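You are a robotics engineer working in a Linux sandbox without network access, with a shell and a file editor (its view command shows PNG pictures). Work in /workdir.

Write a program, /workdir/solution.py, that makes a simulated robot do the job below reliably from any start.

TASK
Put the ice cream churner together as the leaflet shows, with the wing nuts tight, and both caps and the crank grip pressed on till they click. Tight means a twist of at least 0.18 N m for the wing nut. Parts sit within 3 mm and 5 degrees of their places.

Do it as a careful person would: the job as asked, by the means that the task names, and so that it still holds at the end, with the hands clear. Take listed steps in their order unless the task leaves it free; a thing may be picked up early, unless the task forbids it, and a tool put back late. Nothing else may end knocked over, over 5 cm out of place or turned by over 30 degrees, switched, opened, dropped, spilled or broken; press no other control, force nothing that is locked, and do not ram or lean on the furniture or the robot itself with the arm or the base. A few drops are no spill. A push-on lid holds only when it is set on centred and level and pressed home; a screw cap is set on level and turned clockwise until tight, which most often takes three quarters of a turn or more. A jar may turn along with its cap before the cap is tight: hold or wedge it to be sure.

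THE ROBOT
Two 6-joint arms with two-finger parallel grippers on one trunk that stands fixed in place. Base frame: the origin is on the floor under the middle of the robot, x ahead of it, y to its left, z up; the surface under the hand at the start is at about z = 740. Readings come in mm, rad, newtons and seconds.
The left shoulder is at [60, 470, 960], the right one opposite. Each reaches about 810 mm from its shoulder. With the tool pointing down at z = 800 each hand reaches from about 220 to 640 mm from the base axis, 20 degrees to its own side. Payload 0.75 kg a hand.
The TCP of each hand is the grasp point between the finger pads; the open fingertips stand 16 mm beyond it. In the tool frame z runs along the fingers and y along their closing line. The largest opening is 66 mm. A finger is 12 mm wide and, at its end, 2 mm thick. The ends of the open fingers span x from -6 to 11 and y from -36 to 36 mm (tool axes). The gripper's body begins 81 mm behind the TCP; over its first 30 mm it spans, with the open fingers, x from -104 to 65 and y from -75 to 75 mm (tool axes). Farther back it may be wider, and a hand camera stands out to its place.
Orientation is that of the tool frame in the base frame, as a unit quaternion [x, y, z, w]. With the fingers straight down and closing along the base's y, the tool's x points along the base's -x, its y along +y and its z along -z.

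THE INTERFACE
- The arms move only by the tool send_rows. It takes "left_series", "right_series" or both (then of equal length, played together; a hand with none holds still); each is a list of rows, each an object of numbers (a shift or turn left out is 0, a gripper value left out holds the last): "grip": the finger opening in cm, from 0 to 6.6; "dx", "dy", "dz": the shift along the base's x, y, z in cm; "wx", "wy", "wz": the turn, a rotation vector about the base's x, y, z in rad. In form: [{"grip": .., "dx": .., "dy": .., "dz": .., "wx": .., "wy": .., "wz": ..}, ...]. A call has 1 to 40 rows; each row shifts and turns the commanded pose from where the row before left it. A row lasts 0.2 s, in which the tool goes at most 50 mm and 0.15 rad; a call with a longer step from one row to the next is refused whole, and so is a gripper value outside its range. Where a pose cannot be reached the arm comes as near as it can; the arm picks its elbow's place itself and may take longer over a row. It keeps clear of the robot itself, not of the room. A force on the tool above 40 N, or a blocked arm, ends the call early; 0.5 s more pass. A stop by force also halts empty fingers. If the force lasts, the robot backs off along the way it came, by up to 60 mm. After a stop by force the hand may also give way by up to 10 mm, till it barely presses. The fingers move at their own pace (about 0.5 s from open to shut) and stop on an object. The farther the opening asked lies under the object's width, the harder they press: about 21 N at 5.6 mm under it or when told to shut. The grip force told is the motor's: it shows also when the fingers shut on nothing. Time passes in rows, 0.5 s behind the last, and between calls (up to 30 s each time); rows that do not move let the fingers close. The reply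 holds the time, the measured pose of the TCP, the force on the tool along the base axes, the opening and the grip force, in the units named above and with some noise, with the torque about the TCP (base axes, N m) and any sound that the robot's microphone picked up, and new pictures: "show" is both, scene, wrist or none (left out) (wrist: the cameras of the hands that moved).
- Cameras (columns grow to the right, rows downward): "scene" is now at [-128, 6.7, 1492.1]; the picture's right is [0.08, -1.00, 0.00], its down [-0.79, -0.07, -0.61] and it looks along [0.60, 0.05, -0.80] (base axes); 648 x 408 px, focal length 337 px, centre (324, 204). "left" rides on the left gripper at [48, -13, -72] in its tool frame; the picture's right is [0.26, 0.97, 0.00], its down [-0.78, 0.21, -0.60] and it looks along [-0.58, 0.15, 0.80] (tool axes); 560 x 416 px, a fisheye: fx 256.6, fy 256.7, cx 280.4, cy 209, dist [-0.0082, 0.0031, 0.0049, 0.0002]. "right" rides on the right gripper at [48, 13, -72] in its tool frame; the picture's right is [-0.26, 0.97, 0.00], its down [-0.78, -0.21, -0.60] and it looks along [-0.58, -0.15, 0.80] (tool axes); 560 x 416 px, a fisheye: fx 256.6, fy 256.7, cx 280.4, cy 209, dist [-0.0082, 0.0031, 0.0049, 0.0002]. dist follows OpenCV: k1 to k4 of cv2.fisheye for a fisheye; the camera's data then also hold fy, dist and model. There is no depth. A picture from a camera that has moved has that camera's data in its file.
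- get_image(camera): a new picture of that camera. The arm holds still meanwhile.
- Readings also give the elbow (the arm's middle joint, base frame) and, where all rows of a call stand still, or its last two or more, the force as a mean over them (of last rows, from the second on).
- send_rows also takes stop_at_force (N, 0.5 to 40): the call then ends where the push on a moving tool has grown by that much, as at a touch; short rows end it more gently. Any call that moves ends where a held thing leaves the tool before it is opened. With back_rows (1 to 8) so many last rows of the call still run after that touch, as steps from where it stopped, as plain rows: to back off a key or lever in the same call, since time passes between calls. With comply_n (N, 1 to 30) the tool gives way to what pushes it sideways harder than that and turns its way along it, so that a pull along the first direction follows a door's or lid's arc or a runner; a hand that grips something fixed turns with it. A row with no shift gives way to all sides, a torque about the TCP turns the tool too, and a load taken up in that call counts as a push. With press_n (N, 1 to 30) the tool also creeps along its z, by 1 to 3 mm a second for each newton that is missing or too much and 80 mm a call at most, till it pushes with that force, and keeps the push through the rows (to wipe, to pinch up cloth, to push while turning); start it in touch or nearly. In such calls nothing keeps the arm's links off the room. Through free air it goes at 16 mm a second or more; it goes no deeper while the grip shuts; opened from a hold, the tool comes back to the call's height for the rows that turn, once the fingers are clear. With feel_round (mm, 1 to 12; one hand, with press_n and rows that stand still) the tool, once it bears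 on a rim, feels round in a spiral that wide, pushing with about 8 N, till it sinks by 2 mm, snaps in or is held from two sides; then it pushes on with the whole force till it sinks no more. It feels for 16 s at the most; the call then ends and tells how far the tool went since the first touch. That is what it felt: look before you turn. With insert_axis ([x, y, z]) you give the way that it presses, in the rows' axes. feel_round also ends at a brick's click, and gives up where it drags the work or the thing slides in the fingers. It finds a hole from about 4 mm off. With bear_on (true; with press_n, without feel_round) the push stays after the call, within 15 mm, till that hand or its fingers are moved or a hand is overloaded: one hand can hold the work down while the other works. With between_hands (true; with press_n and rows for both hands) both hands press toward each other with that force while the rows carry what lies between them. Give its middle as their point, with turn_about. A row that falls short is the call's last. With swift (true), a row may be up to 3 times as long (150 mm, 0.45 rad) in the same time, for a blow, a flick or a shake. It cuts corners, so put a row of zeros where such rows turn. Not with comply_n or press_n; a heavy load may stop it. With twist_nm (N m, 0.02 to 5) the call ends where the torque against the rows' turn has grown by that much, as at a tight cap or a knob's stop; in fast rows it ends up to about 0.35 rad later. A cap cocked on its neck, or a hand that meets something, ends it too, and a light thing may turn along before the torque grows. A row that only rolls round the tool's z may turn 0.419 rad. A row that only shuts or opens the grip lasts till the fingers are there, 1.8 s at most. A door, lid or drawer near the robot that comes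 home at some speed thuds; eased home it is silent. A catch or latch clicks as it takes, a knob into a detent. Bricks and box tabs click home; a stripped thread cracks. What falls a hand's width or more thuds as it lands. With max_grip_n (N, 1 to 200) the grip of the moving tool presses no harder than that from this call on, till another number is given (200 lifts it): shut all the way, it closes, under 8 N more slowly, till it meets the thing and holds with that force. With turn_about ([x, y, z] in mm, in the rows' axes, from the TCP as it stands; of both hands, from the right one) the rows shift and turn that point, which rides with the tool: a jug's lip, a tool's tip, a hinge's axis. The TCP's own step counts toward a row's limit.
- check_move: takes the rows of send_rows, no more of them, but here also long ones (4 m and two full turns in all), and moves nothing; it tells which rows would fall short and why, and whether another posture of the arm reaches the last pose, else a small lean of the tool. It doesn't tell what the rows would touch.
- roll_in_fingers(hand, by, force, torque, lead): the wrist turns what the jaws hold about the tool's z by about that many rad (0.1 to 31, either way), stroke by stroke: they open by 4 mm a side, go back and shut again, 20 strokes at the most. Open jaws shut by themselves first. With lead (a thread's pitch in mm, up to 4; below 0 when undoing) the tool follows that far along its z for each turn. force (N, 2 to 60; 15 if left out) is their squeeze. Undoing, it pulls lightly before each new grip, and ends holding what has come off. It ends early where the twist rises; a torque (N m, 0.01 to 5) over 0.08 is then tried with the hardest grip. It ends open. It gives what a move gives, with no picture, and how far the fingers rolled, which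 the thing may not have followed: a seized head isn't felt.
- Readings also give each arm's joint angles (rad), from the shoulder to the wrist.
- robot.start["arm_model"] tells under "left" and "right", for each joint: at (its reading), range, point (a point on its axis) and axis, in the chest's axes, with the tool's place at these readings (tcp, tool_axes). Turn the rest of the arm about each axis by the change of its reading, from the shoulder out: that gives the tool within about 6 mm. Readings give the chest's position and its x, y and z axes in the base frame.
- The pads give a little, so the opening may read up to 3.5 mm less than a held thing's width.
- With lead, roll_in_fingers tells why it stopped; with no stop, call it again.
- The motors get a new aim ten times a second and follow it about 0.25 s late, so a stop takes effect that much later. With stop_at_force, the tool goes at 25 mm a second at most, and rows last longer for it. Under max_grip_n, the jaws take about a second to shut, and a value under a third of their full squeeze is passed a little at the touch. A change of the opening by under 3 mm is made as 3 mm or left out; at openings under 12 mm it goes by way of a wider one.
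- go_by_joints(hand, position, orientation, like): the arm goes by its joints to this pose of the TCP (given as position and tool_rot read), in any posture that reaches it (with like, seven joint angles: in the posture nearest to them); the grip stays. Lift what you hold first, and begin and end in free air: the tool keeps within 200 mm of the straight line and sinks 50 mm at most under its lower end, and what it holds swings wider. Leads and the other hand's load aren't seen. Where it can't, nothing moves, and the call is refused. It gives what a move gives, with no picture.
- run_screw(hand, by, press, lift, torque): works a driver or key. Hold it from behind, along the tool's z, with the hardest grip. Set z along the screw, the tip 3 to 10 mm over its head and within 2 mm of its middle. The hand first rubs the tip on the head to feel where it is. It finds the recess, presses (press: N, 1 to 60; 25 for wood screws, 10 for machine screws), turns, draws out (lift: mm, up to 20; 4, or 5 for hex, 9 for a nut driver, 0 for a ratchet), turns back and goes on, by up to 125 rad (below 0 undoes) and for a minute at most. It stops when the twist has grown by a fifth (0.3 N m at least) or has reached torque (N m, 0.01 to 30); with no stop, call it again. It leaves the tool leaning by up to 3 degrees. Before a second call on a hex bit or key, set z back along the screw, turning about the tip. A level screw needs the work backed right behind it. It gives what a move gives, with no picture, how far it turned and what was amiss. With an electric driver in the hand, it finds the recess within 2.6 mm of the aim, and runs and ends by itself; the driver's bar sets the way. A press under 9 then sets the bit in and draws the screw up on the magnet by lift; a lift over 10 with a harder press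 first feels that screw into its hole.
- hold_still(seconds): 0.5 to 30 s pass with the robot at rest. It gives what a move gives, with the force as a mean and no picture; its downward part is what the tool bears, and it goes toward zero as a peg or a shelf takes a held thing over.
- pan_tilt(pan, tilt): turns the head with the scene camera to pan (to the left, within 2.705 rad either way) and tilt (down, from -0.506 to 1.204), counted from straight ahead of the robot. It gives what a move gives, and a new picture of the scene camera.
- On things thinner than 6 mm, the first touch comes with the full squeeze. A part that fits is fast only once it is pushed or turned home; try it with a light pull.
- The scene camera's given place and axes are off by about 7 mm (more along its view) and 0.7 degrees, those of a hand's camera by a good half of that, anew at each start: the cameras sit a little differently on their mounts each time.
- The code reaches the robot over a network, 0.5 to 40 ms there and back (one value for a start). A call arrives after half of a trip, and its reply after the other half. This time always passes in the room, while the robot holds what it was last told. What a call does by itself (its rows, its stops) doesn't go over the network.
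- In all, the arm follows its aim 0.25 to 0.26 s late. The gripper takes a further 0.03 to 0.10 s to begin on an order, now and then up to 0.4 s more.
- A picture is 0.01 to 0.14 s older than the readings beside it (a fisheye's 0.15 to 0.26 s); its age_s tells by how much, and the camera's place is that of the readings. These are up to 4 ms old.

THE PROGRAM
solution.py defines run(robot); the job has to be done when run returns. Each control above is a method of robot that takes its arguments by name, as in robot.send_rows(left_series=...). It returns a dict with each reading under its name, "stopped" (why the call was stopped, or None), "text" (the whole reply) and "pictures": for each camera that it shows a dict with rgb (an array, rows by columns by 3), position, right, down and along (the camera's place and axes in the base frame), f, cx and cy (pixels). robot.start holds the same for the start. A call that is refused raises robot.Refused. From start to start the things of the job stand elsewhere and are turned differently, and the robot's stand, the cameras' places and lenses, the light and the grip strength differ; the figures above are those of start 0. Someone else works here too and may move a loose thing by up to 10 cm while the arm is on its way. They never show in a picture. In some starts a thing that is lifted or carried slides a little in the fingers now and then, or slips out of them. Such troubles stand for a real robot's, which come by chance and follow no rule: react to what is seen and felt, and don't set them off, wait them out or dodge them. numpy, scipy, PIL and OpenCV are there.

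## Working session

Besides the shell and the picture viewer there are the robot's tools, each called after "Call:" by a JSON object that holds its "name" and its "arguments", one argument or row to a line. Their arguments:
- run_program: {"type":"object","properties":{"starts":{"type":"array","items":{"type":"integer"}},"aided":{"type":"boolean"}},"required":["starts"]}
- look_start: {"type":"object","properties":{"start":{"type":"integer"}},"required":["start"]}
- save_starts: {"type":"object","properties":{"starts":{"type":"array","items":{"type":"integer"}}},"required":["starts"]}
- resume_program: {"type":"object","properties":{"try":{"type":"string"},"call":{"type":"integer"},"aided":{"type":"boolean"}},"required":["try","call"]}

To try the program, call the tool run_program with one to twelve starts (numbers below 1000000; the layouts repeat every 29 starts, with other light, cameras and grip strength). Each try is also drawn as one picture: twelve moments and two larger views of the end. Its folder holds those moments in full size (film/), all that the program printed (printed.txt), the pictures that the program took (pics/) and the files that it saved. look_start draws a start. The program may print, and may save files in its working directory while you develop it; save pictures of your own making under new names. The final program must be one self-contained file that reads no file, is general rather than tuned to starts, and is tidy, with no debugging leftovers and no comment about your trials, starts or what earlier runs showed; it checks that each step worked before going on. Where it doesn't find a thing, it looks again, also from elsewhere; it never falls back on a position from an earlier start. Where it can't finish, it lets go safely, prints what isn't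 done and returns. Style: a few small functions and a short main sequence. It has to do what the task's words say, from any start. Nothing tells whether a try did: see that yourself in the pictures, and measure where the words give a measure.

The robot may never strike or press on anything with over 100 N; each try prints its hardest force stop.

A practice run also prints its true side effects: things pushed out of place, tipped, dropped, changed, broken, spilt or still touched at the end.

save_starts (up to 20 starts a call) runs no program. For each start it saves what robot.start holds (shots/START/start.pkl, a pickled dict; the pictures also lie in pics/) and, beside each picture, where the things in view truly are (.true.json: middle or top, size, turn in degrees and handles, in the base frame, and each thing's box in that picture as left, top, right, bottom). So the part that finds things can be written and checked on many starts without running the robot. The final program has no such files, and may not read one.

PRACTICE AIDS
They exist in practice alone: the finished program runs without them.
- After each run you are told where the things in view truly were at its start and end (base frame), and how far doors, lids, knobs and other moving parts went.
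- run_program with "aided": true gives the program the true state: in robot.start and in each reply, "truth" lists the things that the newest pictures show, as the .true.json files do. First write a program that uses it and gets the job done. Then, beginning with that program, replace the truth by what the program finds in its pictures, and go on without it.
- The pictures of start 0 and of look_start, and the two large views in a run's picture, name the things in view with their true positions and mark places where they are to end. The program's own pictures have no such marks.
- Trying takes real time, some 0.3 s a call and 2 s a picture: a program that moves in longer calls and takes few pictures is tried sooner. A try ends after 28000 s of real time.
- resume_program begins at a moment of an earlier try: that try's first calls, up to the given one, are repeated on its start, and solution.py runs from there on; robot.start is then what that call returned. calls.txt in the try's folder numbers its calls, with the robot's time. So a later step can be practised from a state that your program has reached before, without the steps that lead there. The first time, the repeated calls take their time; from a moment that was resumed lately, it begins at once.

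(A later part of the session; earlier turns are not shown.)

View /workdir/runs/038_start2/film.png

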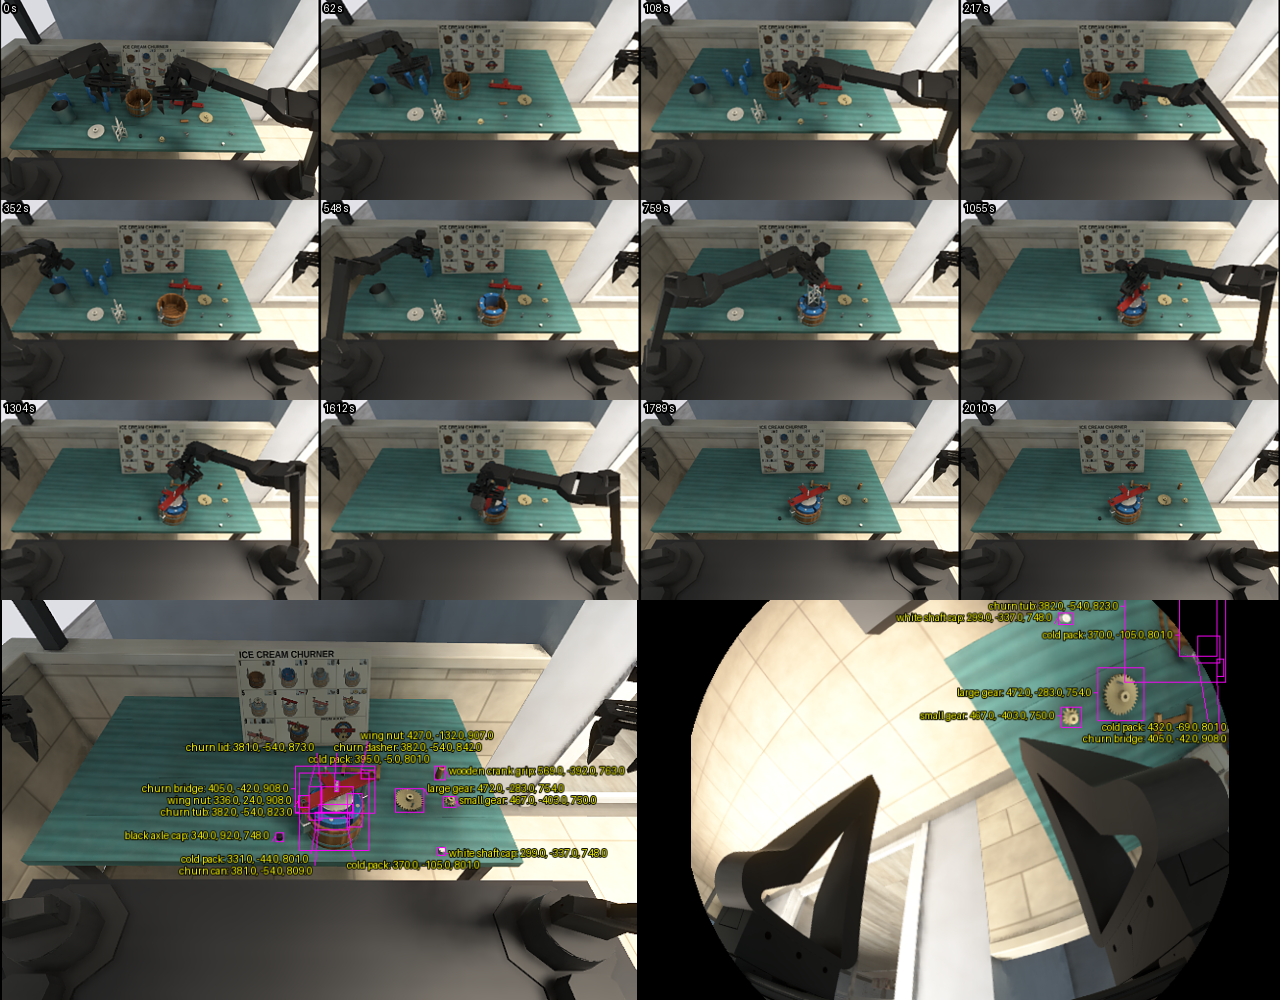

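```bash
cd /workdir; ls; wc -l src/*.py
```

```text
__pycache__
c1.py
c10.py
c11.py
c12.py
c13.py
c14.py
c15.py
c16.py
c17.py
c18.py
c19.py
c2.py
c20.py
c3.py
c4.py
c5.py
c6.py
c7.py
c8.py
c9.py
calib.py
crop.py
d1.py
d2.py
dev.py
dev2.py
devlib.py
g1.py
g2.py
k1.py
k2.py
kin.py
layouts.py
mdl.py
mont.py
p1.py
p2.py
p3.py
pics
plt.py
q.py
runs
s.py
shots
solution.py
src
start0
surv.py
t1.py
t2.py
t3.py
t4.py
t5.py
t6.py
t7.py
t8.py
t9.py
tab.py
tmp
tru.py
undist.py
v.py
  170 src/arm.py
  228 src/bench.py
  120 src/fit.py
   93 src/geom.py
   34 src/hand.py
  271 src/job.py
   61 src/kine.py
   61 src/parts.py
  256 src/plan.py
  158 src/shapes.py
  169 src/things.py
  110 src/tune.py
  107 src/view.py
 1838 total
```

```bash
cd /workdir; cat src/job.py
```

```text
from bench import *


# ---------------------------------------------------------------- the churner

NUT_SEAT, NUT_REST = POST_TOP + 8, 5.7  # the height of a tight nut, and how much higher a loose one rests on its stud
Seat = namedtuple("Seat", "base at turns entries twist")
SEATS = {  # on what a part sits and where, in how many turns, the heights at which it enters, and its play about z
    "pack": Seat("tub", (0, 0, TUB_FLOOR), 4, (78, 57), 0), "can": Seat("tub", (0, 0, TUB_FLOOR), 24, (96,), 0),
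    "dasher": Seat("can", (0, 0, 4.3), 4, (110,), 0), "lid": Seat("can", (0, 0, 109), 24, (66, 36, 6), 0),
    "bridge": Seat("tub", (0, 0, POST_TOP), 2, (38, 16, 7), 0), "nut": Seat("tub", (POST, 0, NUT_SEAT), 4, (), 0),
    "small gear": Seat("bridge", (0, 0, 8), 4, (30, 17), 0.1),
    "large gear": Seat("bridge", (*AXLE, 9), 1, (29, 7), 0.03), "grip": Seat("large gear", (*CRANK, 8), 24, (20,), 0),
    "black cap": Seat("bridge", (*AXLE, 30), 24, (8,), 0), "white cap": Seat("bridge", (0, 0, 29), 24, (9,), 0)}
STEPS = ["pack"] * 4 + ["can", "dasher", "lid", "bridge", "nut", "nut", "small gear", "large gear", "grip",
                        "black cap", "white cap"]
CLICKING = ("grip", "black cap", "white cap")
BY_THE_HUB = frame((PINCH[0], 0, 20.5), Y * np.pi)
PECKS = np.r_[[(0, 0, 0), (0, 0, 1), (0, 0, -1)], np.c_[circle(2, 5), [0, 2, -2, 1, -1]]]


def levelled(pose):
    return upright(*pose[:2, 3], yaw_of(pose), pose[2, 3])


def base_pose(bench, kind):
    base = levelled(bench.all(SEATS[kind].base)[0].pose)
    return frame(base[:3, 3], bench.all("tub")[0].pose[:3, :3]) if kind == "dasher" else base


def seats(bench, kind):
    """The poses in which a part of that kind may yet be seated."""
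    base, seat = base_pose(bench, kind), SEATS[kind]
    local = [frame(seat.at) @ turn @ turned(Z, np.pi / 4 * (kind == "pack")) for turn in quarters(seat.turns)]
    if kind == "nut":
        local += [turned(Z, np.pi) @ pose for pose in local]
    taken = [thing.middle for thing in bench.all(kind) if thing.seated]
    return np.array([base @ pose for pose in local
                     if all(norm(apply(base @ pose, SHAPES[kind].middle) - middle) > 30 for middle in taken)])


def sight(bench, arm, seat):
    """Looks at a seat from both sides of the hand and from above it, and gives its corrected pose."""
    kind, views = arm.held.kind, []
    local, tool = inv(base_pose(bench, kind)) @ seat, bench.above(arm, seat @ arm.hold)
    for side in (1, -1, 0):
        q = arm.angles(bench.above(arm, frame(tool[:3, :3] @ (-20 * abs(side), 60 * side, 0) * (1, 1, 0)) @ tool, 0))
        if leeway(q) > 0.03 or not side:
            bench.travel(arm, q)
            views.append(bench.look(arm))
    if not bench.track_churner(views) or not bench.refit(views, bench.all(SEATS[kind].base)[0], 1.5, 0.02):
        raise Lost(f"the {SEATS[kind].base} is not where it was")
    return base_pose(bench, kind) @ local


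def offset(arm, seat):
    """The step from a seat to where the held thing is."""
    return gap(seat, arm.tool @ inv(arm.hold))


def poise(arm, seat, height):
    """Brings the held thing to rest exactly above its seat."""
    tool = raised(seat, height) @ arm.hold
    if abs(arm.tool[2, 3] - tool[2, 3]) > 16:
        arm.slide(raised(tool, 10))
    arm.alight(tool)
    trace("  over", height, offset(arm, seat) * DEG)


def sink(arm, seat, height):
    """Lowers the held thing to a height above its seat, helps it on if it sticks, and tells if it got there."""
    arm.slide(raised(seat, height) @ arm.hold, pace=6)
    trace("  sink", height, offset(arm, seat) * DEG, arm.reply[arm.side + "_wrist_force"])
    if offset(arm, seat)[2] > height + 3:
        arm.press(raised(seat, offset(arm, seat)[2] - 1) @ arm.hold, 10)
        trace("  push", offset(arm, seat) * DEG)
    return offset(arm, seat)[2] < height + 3


def enter(bench, arm, seat, entry, poised):
    """Gets the held thing past an entry, pecking round about if it is held up there, and gives the seat as met."""
    for i, (x, y, turn) in enumerate(PECKS):
        tried = nudged(seat, np.array([x, y, 0, 0, 0, turn * SEATS[arm.held.kind].twist]))
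        if i:
            bench.look(arm)
        if i or poised:
            poise(arm, tried, entry + 4)
        if sink(arm, tried, entry - 6):
            return nudged(seat, gap(seat, tried) * (0, 0, 0, 0, 0, 1))
    raise Trouble(f"the {arm.held.kind} does not go in")


def sink_home(bench, arm, seat):
    """Lowers the held thing onto its seat, and tells if a picture shows it there."""
    sink(arm, seat, -0.5)
    bench.look(arm)
    trace("  home", offset(arm, seat) * DEG)
    return offset(arm, seat)[2] < 3 and norm(offset(arm, seat)[:2]) < 5 and norm(offset(arm, seat)[3:5]) < 0.1


def click(arm, seat):
    """Presses the held thing down till it clicks."""
    for force in (14, 20, 26, 32, 36):
        if "snap" in arm.heard or "click" in arm.heard:
            return
        arm.press(raised(seat, offset(arm, seat)[2] - 1) @ arm.hold, force)
        trace("  press", force, offset(arm, seat) * DEG, arm.heard)
    raise Trouble(f"the {arm.held.kind} does not click")


def start_nut(bench, arm, seat):
    """Sets the held nut on its stud and turns it till it has taken the thread."""
    for peck in PECKS[[0, 0, 3]]:
        if lean_of(arm.hold @ inv(BY_THE_HUB)) > 0.1 or arm.hold[2, 3] > BY_THE_HUB[2, 3] + 4:
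            raise Trouble("the nut has slid in the fingers")
        poise(arm, nudged(seat, np.r_[peck[:2], 0, 0, 0, 0]), 12)
        arm.slide(raised(seat, 3) @ arm.hold, pace=6)
        hold, axis = arm.hold, inv(arm.hold)[:3, 3]
        arm.roll(4.5, axis, twist_nm=0.3)
        bench.look(arm, *[turned(Z, -lag) @ hold for lag in (0.25, 0.5)])
        trace("  started", offset(arm, seat) * DEG, lean_of(arm.held.pose) * 57.3, arm.stopped)
        if 2 < offset(arm, seat)[2] < NUT_REST + 1.7:
            return seat @ frame(Z * (NUT_REST - 0.6), Z * yaw_of(inv(seat) @ arm.held.pose))
        arm.slide(raised(arm.tool, 3))
        arm.roll(-2.8 - arm.aim[5], axis, twist_nm=0.15)
        arm.slide(raised(arm.tool, 8))
        bench.look(arm, hold)
    raise Trouble("the nut does not take")


def hub_grasp(arm, nut):
    """The tool pose that takes a nut on its stud by the hub, with half a turn left for the wrist."""
    tool = upright(*nut.pose[:2, 3], yaw_of(nut.pose), TABLE + NUT_SEAT) @ BY_THE_HUB
    return tool @ turned(Z, np.pi * np.round((-1.4 - arm.angles(tool)[5]) / np.pi))


def stroke(bench, arm, nut):
    """Looks how a nut stands on its stud, gives it up to half a turn, and tells if it is tight."""
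    axis = inv(BY_THE_HUB)[:3, 3]
    arm.grip(46)
    arm.roll(arm.angles(hub_grasp(arm, nut))[5] - arm.aim[5], axis)
    view = arm.look()
    bench.track_churner([view])
    if not bench.refit([view], nut, 1.2, 0.3):
        nut.seated = False
        raise Lost("the nut is not on its stud")
    arm.alight(hub_grasp(arm, nut), 1.5, 3)
    arm.grip(0, max_grip_n=200)
    trace("  hub", arm.opening, gap(hub_grasp(arm, nut), arm.tool) * DEG)
    if not 9 < arm.opening < 20:
        raise Trouble("the fingers missed the nut")
    start = arm.q[5]
    arm.roll(1.6 - arm.aim[5], axis, twist_nm=0.22)
    trace("  stroke", start, arm.q[5], arm.opening, arm.reply[arm.side + "_moment"][2], nut.pose[2, 3] - TABLE - NUT_SEAT)
    if arm.stopped:
        arm.roll(0.8, axis, 0.04, twist_nm=0.25)
        trace("  proof", arm.q[5], arm.reply[arm.side + "_moment"][2], arm.stopped)
        nut.tight = bool(arm.stopped)
    turn = arm.q[5] - start - 0.2
    nut.pose = upright(*nut.pose[:2, 3], yaw_of(nut.pose) - turn, max(nut.pose[2, 3] - turn / 6.3, TABLE + NUT_SEAT))
    return nut.tight


def tighten(bench, nut):
    """Screws a started nut down with the nearer hand, and tells if it is tight."""
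    arm = min(bench.arms, key=lambda arm: norm(shoulder(arm.side) - nut.middle))
    bench.hover(arm, hub_grasp(arm, nut))
    arm.slide(raised(hub_grasp(arm, nut), 12))
    any(stroke(bench, arm, nut) for _ in range(18))
    bench.release(arm)
    bridge = bench.all("bridge")[0]
    bridge.pose = levelled(bridge.pose)
    bench.track_churner([arm.look()])
    return nut.tight


def insert(bench, arm, seat):
    """Brings the held part home on its seat, lets go of it and checks that it sits there."""
    if arm.held.kind == "nut":
        seat = seat @ turned(Z, arm.angles(seat @ arm.hold)[5] + 2.4)
    thing, seat, arm.heard = arm.held, sight(bench, arm, seat), ""
    if thing.kind == "large gear":
        seat = seat @ turned(Z, -wrap(yaw_of(inv(seat) @ bench.all("small gear")[0].pose), np.pi / 6) * 12 / 32)
    for i, entry in enumerate(SEATS[thing.kind].entries):
        seat = enter(bench, arm, seat, entry, i == 0)
    if thing.kind == "nut":
        seat = start_nut(bench, arm, seat)
    elif thing.kind in CLICKING:
        arm.slide(seat @ arm.hold, pace=6)
        click(arm, seat)
    elif not any(sink_home(bench, arm, seat) for _ in range(2)):
        raise Trouble(f"the {thing.kind} does not go home")
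    bench.release(arm)
    thing.pose, thing.seated, view = seat, True, arm.look()
    bench.track_churner([view])
    bench.refit([view], thing, 1.5, 0.2 if thing.kind == "nut" else 0.05)


def carry(bench, things, goals, reserved=()):
    """Takes one of the things to a goal, or to a spot on the way there."""
    thing, way = min(((t, route(bench.arms, bench.table, t, bench.others(t), goals, reserved)) for t in things),
                     key=lambda pair: pair[1].cost)
    trace("carry", bench.robot.n, thing.kind, way.arm.side, way.cost, thing.middle)
    if way.cost == np.inf:
        raise Lost(f"there is no way to take the {thing.kind}")
    bench.pick(way.arm, thing, way.grasp)
    place = best_place(way.arm, thing, way.arm.hold, way.arm.opening + 11, bench.relief(thing), way)
    if place is None:
        raise Trouble(f"the {thing.kind} sits askew in the fingers")
    if place < len(goals):
        insert(bench, way.arm, goals[place])
    else:
        bench.set_down(way.arm, way.places[place])


def place_tub(bench):
    """Makes one move toward having the tub where both arms reach it, and tells if it is there."""
    tub = bench.all("tub")[0]
    site, blockers = work_site(bench.arms, bench.table, tub, bench.others(tub))
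    trace("site", site[:2, 3], yaw_of(site), [t.kind for t in blockers])
    if blockers:
        lane = [Thing("tub", nudged(tub.pose, gap(tub.pose, site) * k / 4)) for k in range(1, 4)]
        carry(bench, blockers, np.zeros((0, 4, 4)), lane + churner_at(site))
    elif norm(gap(tub.pose, site)) > 1:
        bench.drag(tub, site)
    else:
        return True


def fit_part(bench, kind):
    """Makes one move toward having one more part of a kind seated, and tells if that is done."""
    for nut in bench.all("nut"):
        if nut.pose[2, 3] > TABLE + NUT_SEAT - 2 and not nut.tight:
            nut.seated = True
            return tighten(bench, nut)
    loose = [thing for thing in bench.all(kind) if not thing.seated]
    if not loose:
        raise Lost(f"no {kind} is to be seen")
    carry(bench, loose, seats(bench, kind))
    return kind != "nut" and any(thing.seated for thing in loose)


def persist(bench, move, *arguments):
    """Repeats a move till it tells that its step is done, and picks up the pieces after each trouble."""
    lost = False
    for _ in range(14):
        try:
            if lost:
                bench.take_stock()
            lost = False
            if move(bench, *arguments):
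                return True
        except Trouble as trouble:
            print(f"Trying again: {trouble}.")
            lost = isinstance(trouble, Lost)
            bench.clear_hands()
    return False


def run(robot):
    bench, left = Bench(robot), list(STEPS)
    watch(bench)  # DEV
    if persist(bench, place_tub):
        while left and persist(bench, fit_part, left[0]):
            left.pop(0)
            keep(bench, f"s{len(STEPS) - len(left) - 1}")  # DEV
    with suppress(Trouble):
        bench.clear_hands()
        for arm in bench.arms:
            bench.travel(arm, arm.home())
    print(f"Not done: fitting the {', '.join(left)}." if left else "The churner is put together.")
```

```bash
cd /workdir; cat src/bench.py
```

```text
from plan import *
from tune import *


# ---------------------------------------------------------------- handling things

LIFT = np.array([0, -1, 0, 0, 1, 0])
DEG = np.repeat([1, 57.3], 3)  # DEV


def trace(*words):  # DEV
    print(*[np.round(w, 2) if isinstance(w, (float, np.ndarray, np.floating)) else w for w in words], flush=True)  # DEV


class Bench:
    """The two arms, the table and the things on it, as far as they are known."""

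    def __init__(self, robot):
        self.robot, self.arms = robot, [Arm(robot, side) for side in SIDES]
        scene, views = tour(robot, self.arms, Arm.glide)
        self.table, self.things = understand(self.arms, scene, views)
        self.head, self.rounds = scene.pose, 0

    def all(self, kind):
        return [thing for thing in self.things if thing.kind == kind]

    def others(self, thing):
        return [other for other in self.things if other is not thing]

    def relief(self, but=None):
        return Relief(self.table, self.others(but))

    def take_stock(self):
        """Looks the whole table over again, and finds anew whatever is no longer where it was."""
        self.rounds += 1
        scene, views = tour(self.robot, self.arms, self.travel, self.rounds)
        scene.pose, self.table.bare = self.head, np.maximum(self.table.bare, Table(views).bare)
        tub = find([scene] + views, self.table, "tub", [], [STANDING]) or self.all("tub")[0]
        turn = wrap(yaw_of(tub.pose) - yaw_of(self.all("tub")[0].pose), np.pi)
        self.track_churner(best_views(views, tub, 4), upright(*tub.pose[:2, 3], yaw_of(self.all("tub")[0].pose) + turn))
        kept = [t for t in self.things
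                if t.seated or t.kind == "tub" or settle(views, t, self.things, 2, 0.05) > t.least + 0.03]
        trace("stock", [(t.kind, float(round(t.score, 2))) for t in self.things if not t.seated and t.kind != "tub"])
        self.things = find_all([scene] + views, self.table, KINDS, list(kept), fallen=True)
        for thing in self.things[len(kept):]:
            orient(best_views(views, thing, 6), thing, solids(self.things, thing))
            trace("  found", thing.kind, thing.score, thing.middle, lean_of(thing.pose))

    def bulk(self, arm):
        """Points all over the hand and what it holds, in the tool's frame."""
        load = apply(inv(arm.hold), arm.held.shape.points[::9]) if arm.held else np.zeros((0, 3))
        return np.r_[BODY, finger_points(arm.opening)[0], load]

    def above(self, arm, tool, least=25):
        """The pose straight above a tool pose in which the hand is clear of everything near it."""
        return raised(tool, max(least, 14 - self.relief(arm.held).room(carried(tool, self.bulk(arm)), 20)))

    def travel(self, arm, goal):
        """Goes to a posture, as high as it takes to pass over everything, with the other arm out of the way."""
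        for other in self.arms:
            if other is not arm and abs(other.q - other.home()).max() > 0.2 and abs(goal - arm.home()).max() > 0.2:
                self.travel(other, other.home())
        relief, bulk, goal = self.relief(arm.held), self.bulk(arm), np.clip(goal, LOWEST, HIGHEST)

        def room(lift):
            path = np.linspace(arm.q, goal, 30) + LIFT * lift
            return relief.room(carried(np.array([arm.pose(q) for q in path]), bulk), 20).min()

        lift = next((lift for lift in np.arange(0, 0.6, 0.04) if room(lift) > 8 + 60 * min(lift, 0.2)), 0.6)
        stops = [np.clip(q + LIFT * lift, LOWEST, HIGHEST) for q in (arm.q, goal)]
        arm.glide(*stops * bool(lift), goal)

    def hover(self, arm, tool, least=25):
        self.travel(arm, arm.angles(self.above(arm, tool, least)))

    def rise(self, arm):
        arm.slide(self.above(arm, arm.tool))

    def look(self, arm, *holds):
        """Takes a picture, measures in it how the held thing sits in the fingers, and blanks that thing out."""
        view = arm.look()
        if arm.held:
            self.measure_hold(arm, view, [arm.hold, *holds])
            for solid in arm.held.shape.solids:
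                view.cover(apply(arm.held.pose, solid.ends[:, 0]), 3)
        return view

    def measure_hold(self, arm, view, holds):
        thing, fits = arm.held, []
        near = [t for t in self.others(thing) if norm(t.middle - view.tool[:3, 3]) < 170]
        for doubt in (1, 3):
            for pose in (view.tool @ inv(hold) for hold in holds):
                spread = np.kron(np.eye(2), view.tool[:3, :3]) @ np.diag([2, 1, 2, 0.06, 0.1, 0.06]) * doubt
                spread = about(apply(view.tool, PINCH) - pose[:3, 3]) @ spread
                fits.append(Fit(view, thing.shape, pose, spread, solids(near)))
            best = max(fits, key=lambda fit: fit.score)
            if best.score > 0.55:
                break
        trace("  hold", self.robot.n, best.score, gap(view.tool @ inv(holds[0]), best.pose) * DEG, arm.opening)
        if best.score < thing.least:
            raise Lost(f"the {thing.kind} is not seen in the fingers")
        thing.pose = best.pose
        orient([view], thing)
        arm.hold = inv(thing.pose) @ view.tool

    def refit(self, views, thing, shift=3.0, swing=0.08):
        """Corrects the pose of a thing by close views, and tells whether they show it."""
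        spread = np.c_[thing.freedom(shift, swing), camera_spread(views[0], thing.pose, 0.6, 0.002)]
        held = [arm.held for arm in self.arms]
        fit = Fit(views, thing.shape, thing.pose, spread, solids([t for t in self.things if t not in held], thing))
        trace("  see", self.robot.n, thing.kind, fit.score, gap(thing.pose, fit.pose) * DEG)
        if fit.score > thing.least:
            thing.pose = fit.pose
        return fit.score > thing.least

    def track_churner(self, views, *hints):
        """Corrects the pose of the tub and of all the parts seated in it, and tells whether the views show it."""
        tub = self.all("tub")[0]
        parts = [thing for thing in self.things if thing.seated or thing is tub]
        group = Shape(*[Placed(solid, inv(tub.pose) @ t.pose) for t in parts for solid in t.shape.solids], spacing=3)
        fits = []
        for pose, doubt in [(tub.pose, 1), (tub.pose, 3)] + [(hint, 2) for hint in hints]:
            if not any(fit.score > 0.48 for fit in fits):
                spread = np.c_[tub.freedom(4, 0.06) * doubt, camera_spread(views[0], pose, 0.3, 0.001)]
                fits.append(Fit(views, group, pose, spread))
        best = max(fits, key=lambda fit: fit.score)
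        trace("  churner", best.score, gap(tub.pose, best.pose) * DEG, len(fits))
        if best.score < 0.25:
            return False
        shift = upright(*best.pose[:2, 3], yaw_of(best.pose)) @ inv(tub.pose)
        for part in parts:
            part.pose = shift @ part.pose
        return True

    def seize(self, arm, thing, grasp):
        """Looks at a thing from close by and shuts the fingers on it."""
        grasps = grasps_for(thing.kind)
        arm.grip(OPEN)
        self.hover(arm, thing.pose @ grasps.poses[grasp], 35)
        view, expected = arm.look(), thing.pose
        if not self.refit([view], thing) and not self.refit([view], thing, 8, 0.25):
            raise Lost(f"the {thing.kind} is not where it was")
        orient([view], thing, solids(self.things, thing))
        if norm(gap(expected, thing.pose) * np.repeat([1, 40], 3)) > 8:
            raise Trouble(f"the {thing.kind} lies otherwise than thought")
        tool, width = thing.pose @ grasps.poses[grasp], grasps.widths[grasp]
        if thing.kind == "nut" and lean_of(thing.pose) > 0.7:
            tool = raised(tool, TABLE - apply(tool, finger_points(width)[0])[:, 2].min())
        opening = min(grasps.openings[grasp] + 8, OPEN)
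        if self.relief().room(carried(tool, finger_points(opening)[0]), 3) < -0.5:
            opening = grasps.openings[grasp]
        arm.grip(opening)
        arm.alight(raised(tool, 24), 2, 2)
        arm.slide(raised(tool, 10))
        arm.alight(tool, 1.2)
        miss = gap(tool, arm.tool)  # DEV
        arm.grip(0, max_grip_n=6 if thing.kind == "nut" and width > 15 else 200)
        trace("  shut", arm.opening, grasps.widths[grasp], miss[:3], arm.reply[arm.side + "_grip_force"])
        if not max(width - 4.5, 0.5) < arm.opening < width + 4 + 20 * grasps.askew[grasp]:
            arm.grip(opening)
            raise Trouble(f"the fingers missed the {thing.kind}")
        arm.held, arm.hold, thing.origin = thing, inv(thing.pose) @ arm.tool, thing.pose

    def pick(self, arm, thing, grasp):
        self.seize(arm, thing, grasp)
        self.rise(arm)
        self.look(arm, grasps_for(thing.kind).squared[grasp])

    def release(self, arm):
        if arm.held:
            arm.held.pose, arm.held = arm.tool @ inv(arm.hold), None
        arm.grip(arm.opening + 11)
        self.rise(arm)
        arm.grip(OPEN)

    def lay(self, arm, pose):
        thing, tool = arm.held, pose @ arm.hold
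        arm.slide(raised(tool, 12))
        arm.alight(raised(tool, 1.5), 2)
        arm.slide(raised(tool, -2))
        self.release(arm)
        if lean_of(pose) < 0.7 and thing.kind != "bridge":
            thing.pose = upright(*thing.pose[:2, 3], yaw_of(thing.pose))

    def set_down(self, arm, pose):
        """Stands the held thing on the table."""
        thing = arm.held
        self.hover(arm, pose @ arm.hold)
        self.look(arm)
        self.lay(arm, pose)
        if not self.refit([arm.look()], thing):
            raise Lost(f"the {thing.kind} did not stay as it was set down")

    def clear_hands(self):
        """Puts back what the hands still hold, and lifts them clear."""
        for arm in self.arms:
            if arm.opening < 0.5:
                arm.held = None
            if arm.held and arm.held.kind != "tub":
                with suppress(Trouble):
                    self.rise(arm)
                    self.hover(arm, arm.held.origin @ arm.hold)
                    self.lay(arm, arm.held.origin)
            if arm.held or arm.opening < OPEN - 2:
                with suppress(Trouble):
                    self.release(arm)

    def drag(self, tub, site):
        """Slides the tub toward a site by its wall, as far as one hold reaches."""
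        grasps, relief = grasps_for("tub"), self.relief(tub)
        stages = np.array([nudged(tub.pose, gap(tub.pose, site) * share) for share in np.linspace(0, 1, 11)])
        own = grasps.own_costs(self.table, tub.pose, grasps.poses)
        costs = np.maximum.accumulate(grasps.efforts(self.arms, stages, grasps.poses, own, relief))
        rolls = np.stack([arm.angles(stages[:, None] @ grasps.poses)[..., 5] for arm in self.arms], 1)
        costs[abs(rolls - rolls[0]) > 3] = np.inf
        costs = costs - 1.0 * np.arange(11)[:, None, None]
        last, arm, grasp = np.unravel_index(costs.argmin(), costs.shape)
        trace("drag", last, arm, costs.min() + last)
        arm = self.arms[arm]
        self.seize(arm, tub, grasp)
        start, step = tub.pose, gap(tub.pose, stages[last])
        count = int(max(norm(step[:3]) / 9, norm(step[3:]) / 0.06)) + 2
        arm.follow([arm.angles(nudged(start, step * share) @ arm.hold) for share in eased(count)])
        trace("  dragged", gap(stages[last] @ arm.hold, arm.tool))
        self.release(arm)
        tub.pose = upright(*tub.pose[:2, 3], yaw_of(tub.pose))
        if not self.refit([arm.look()], tub, 6, 0.15):
            raise Lost("the tub did not follow the hand")
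```

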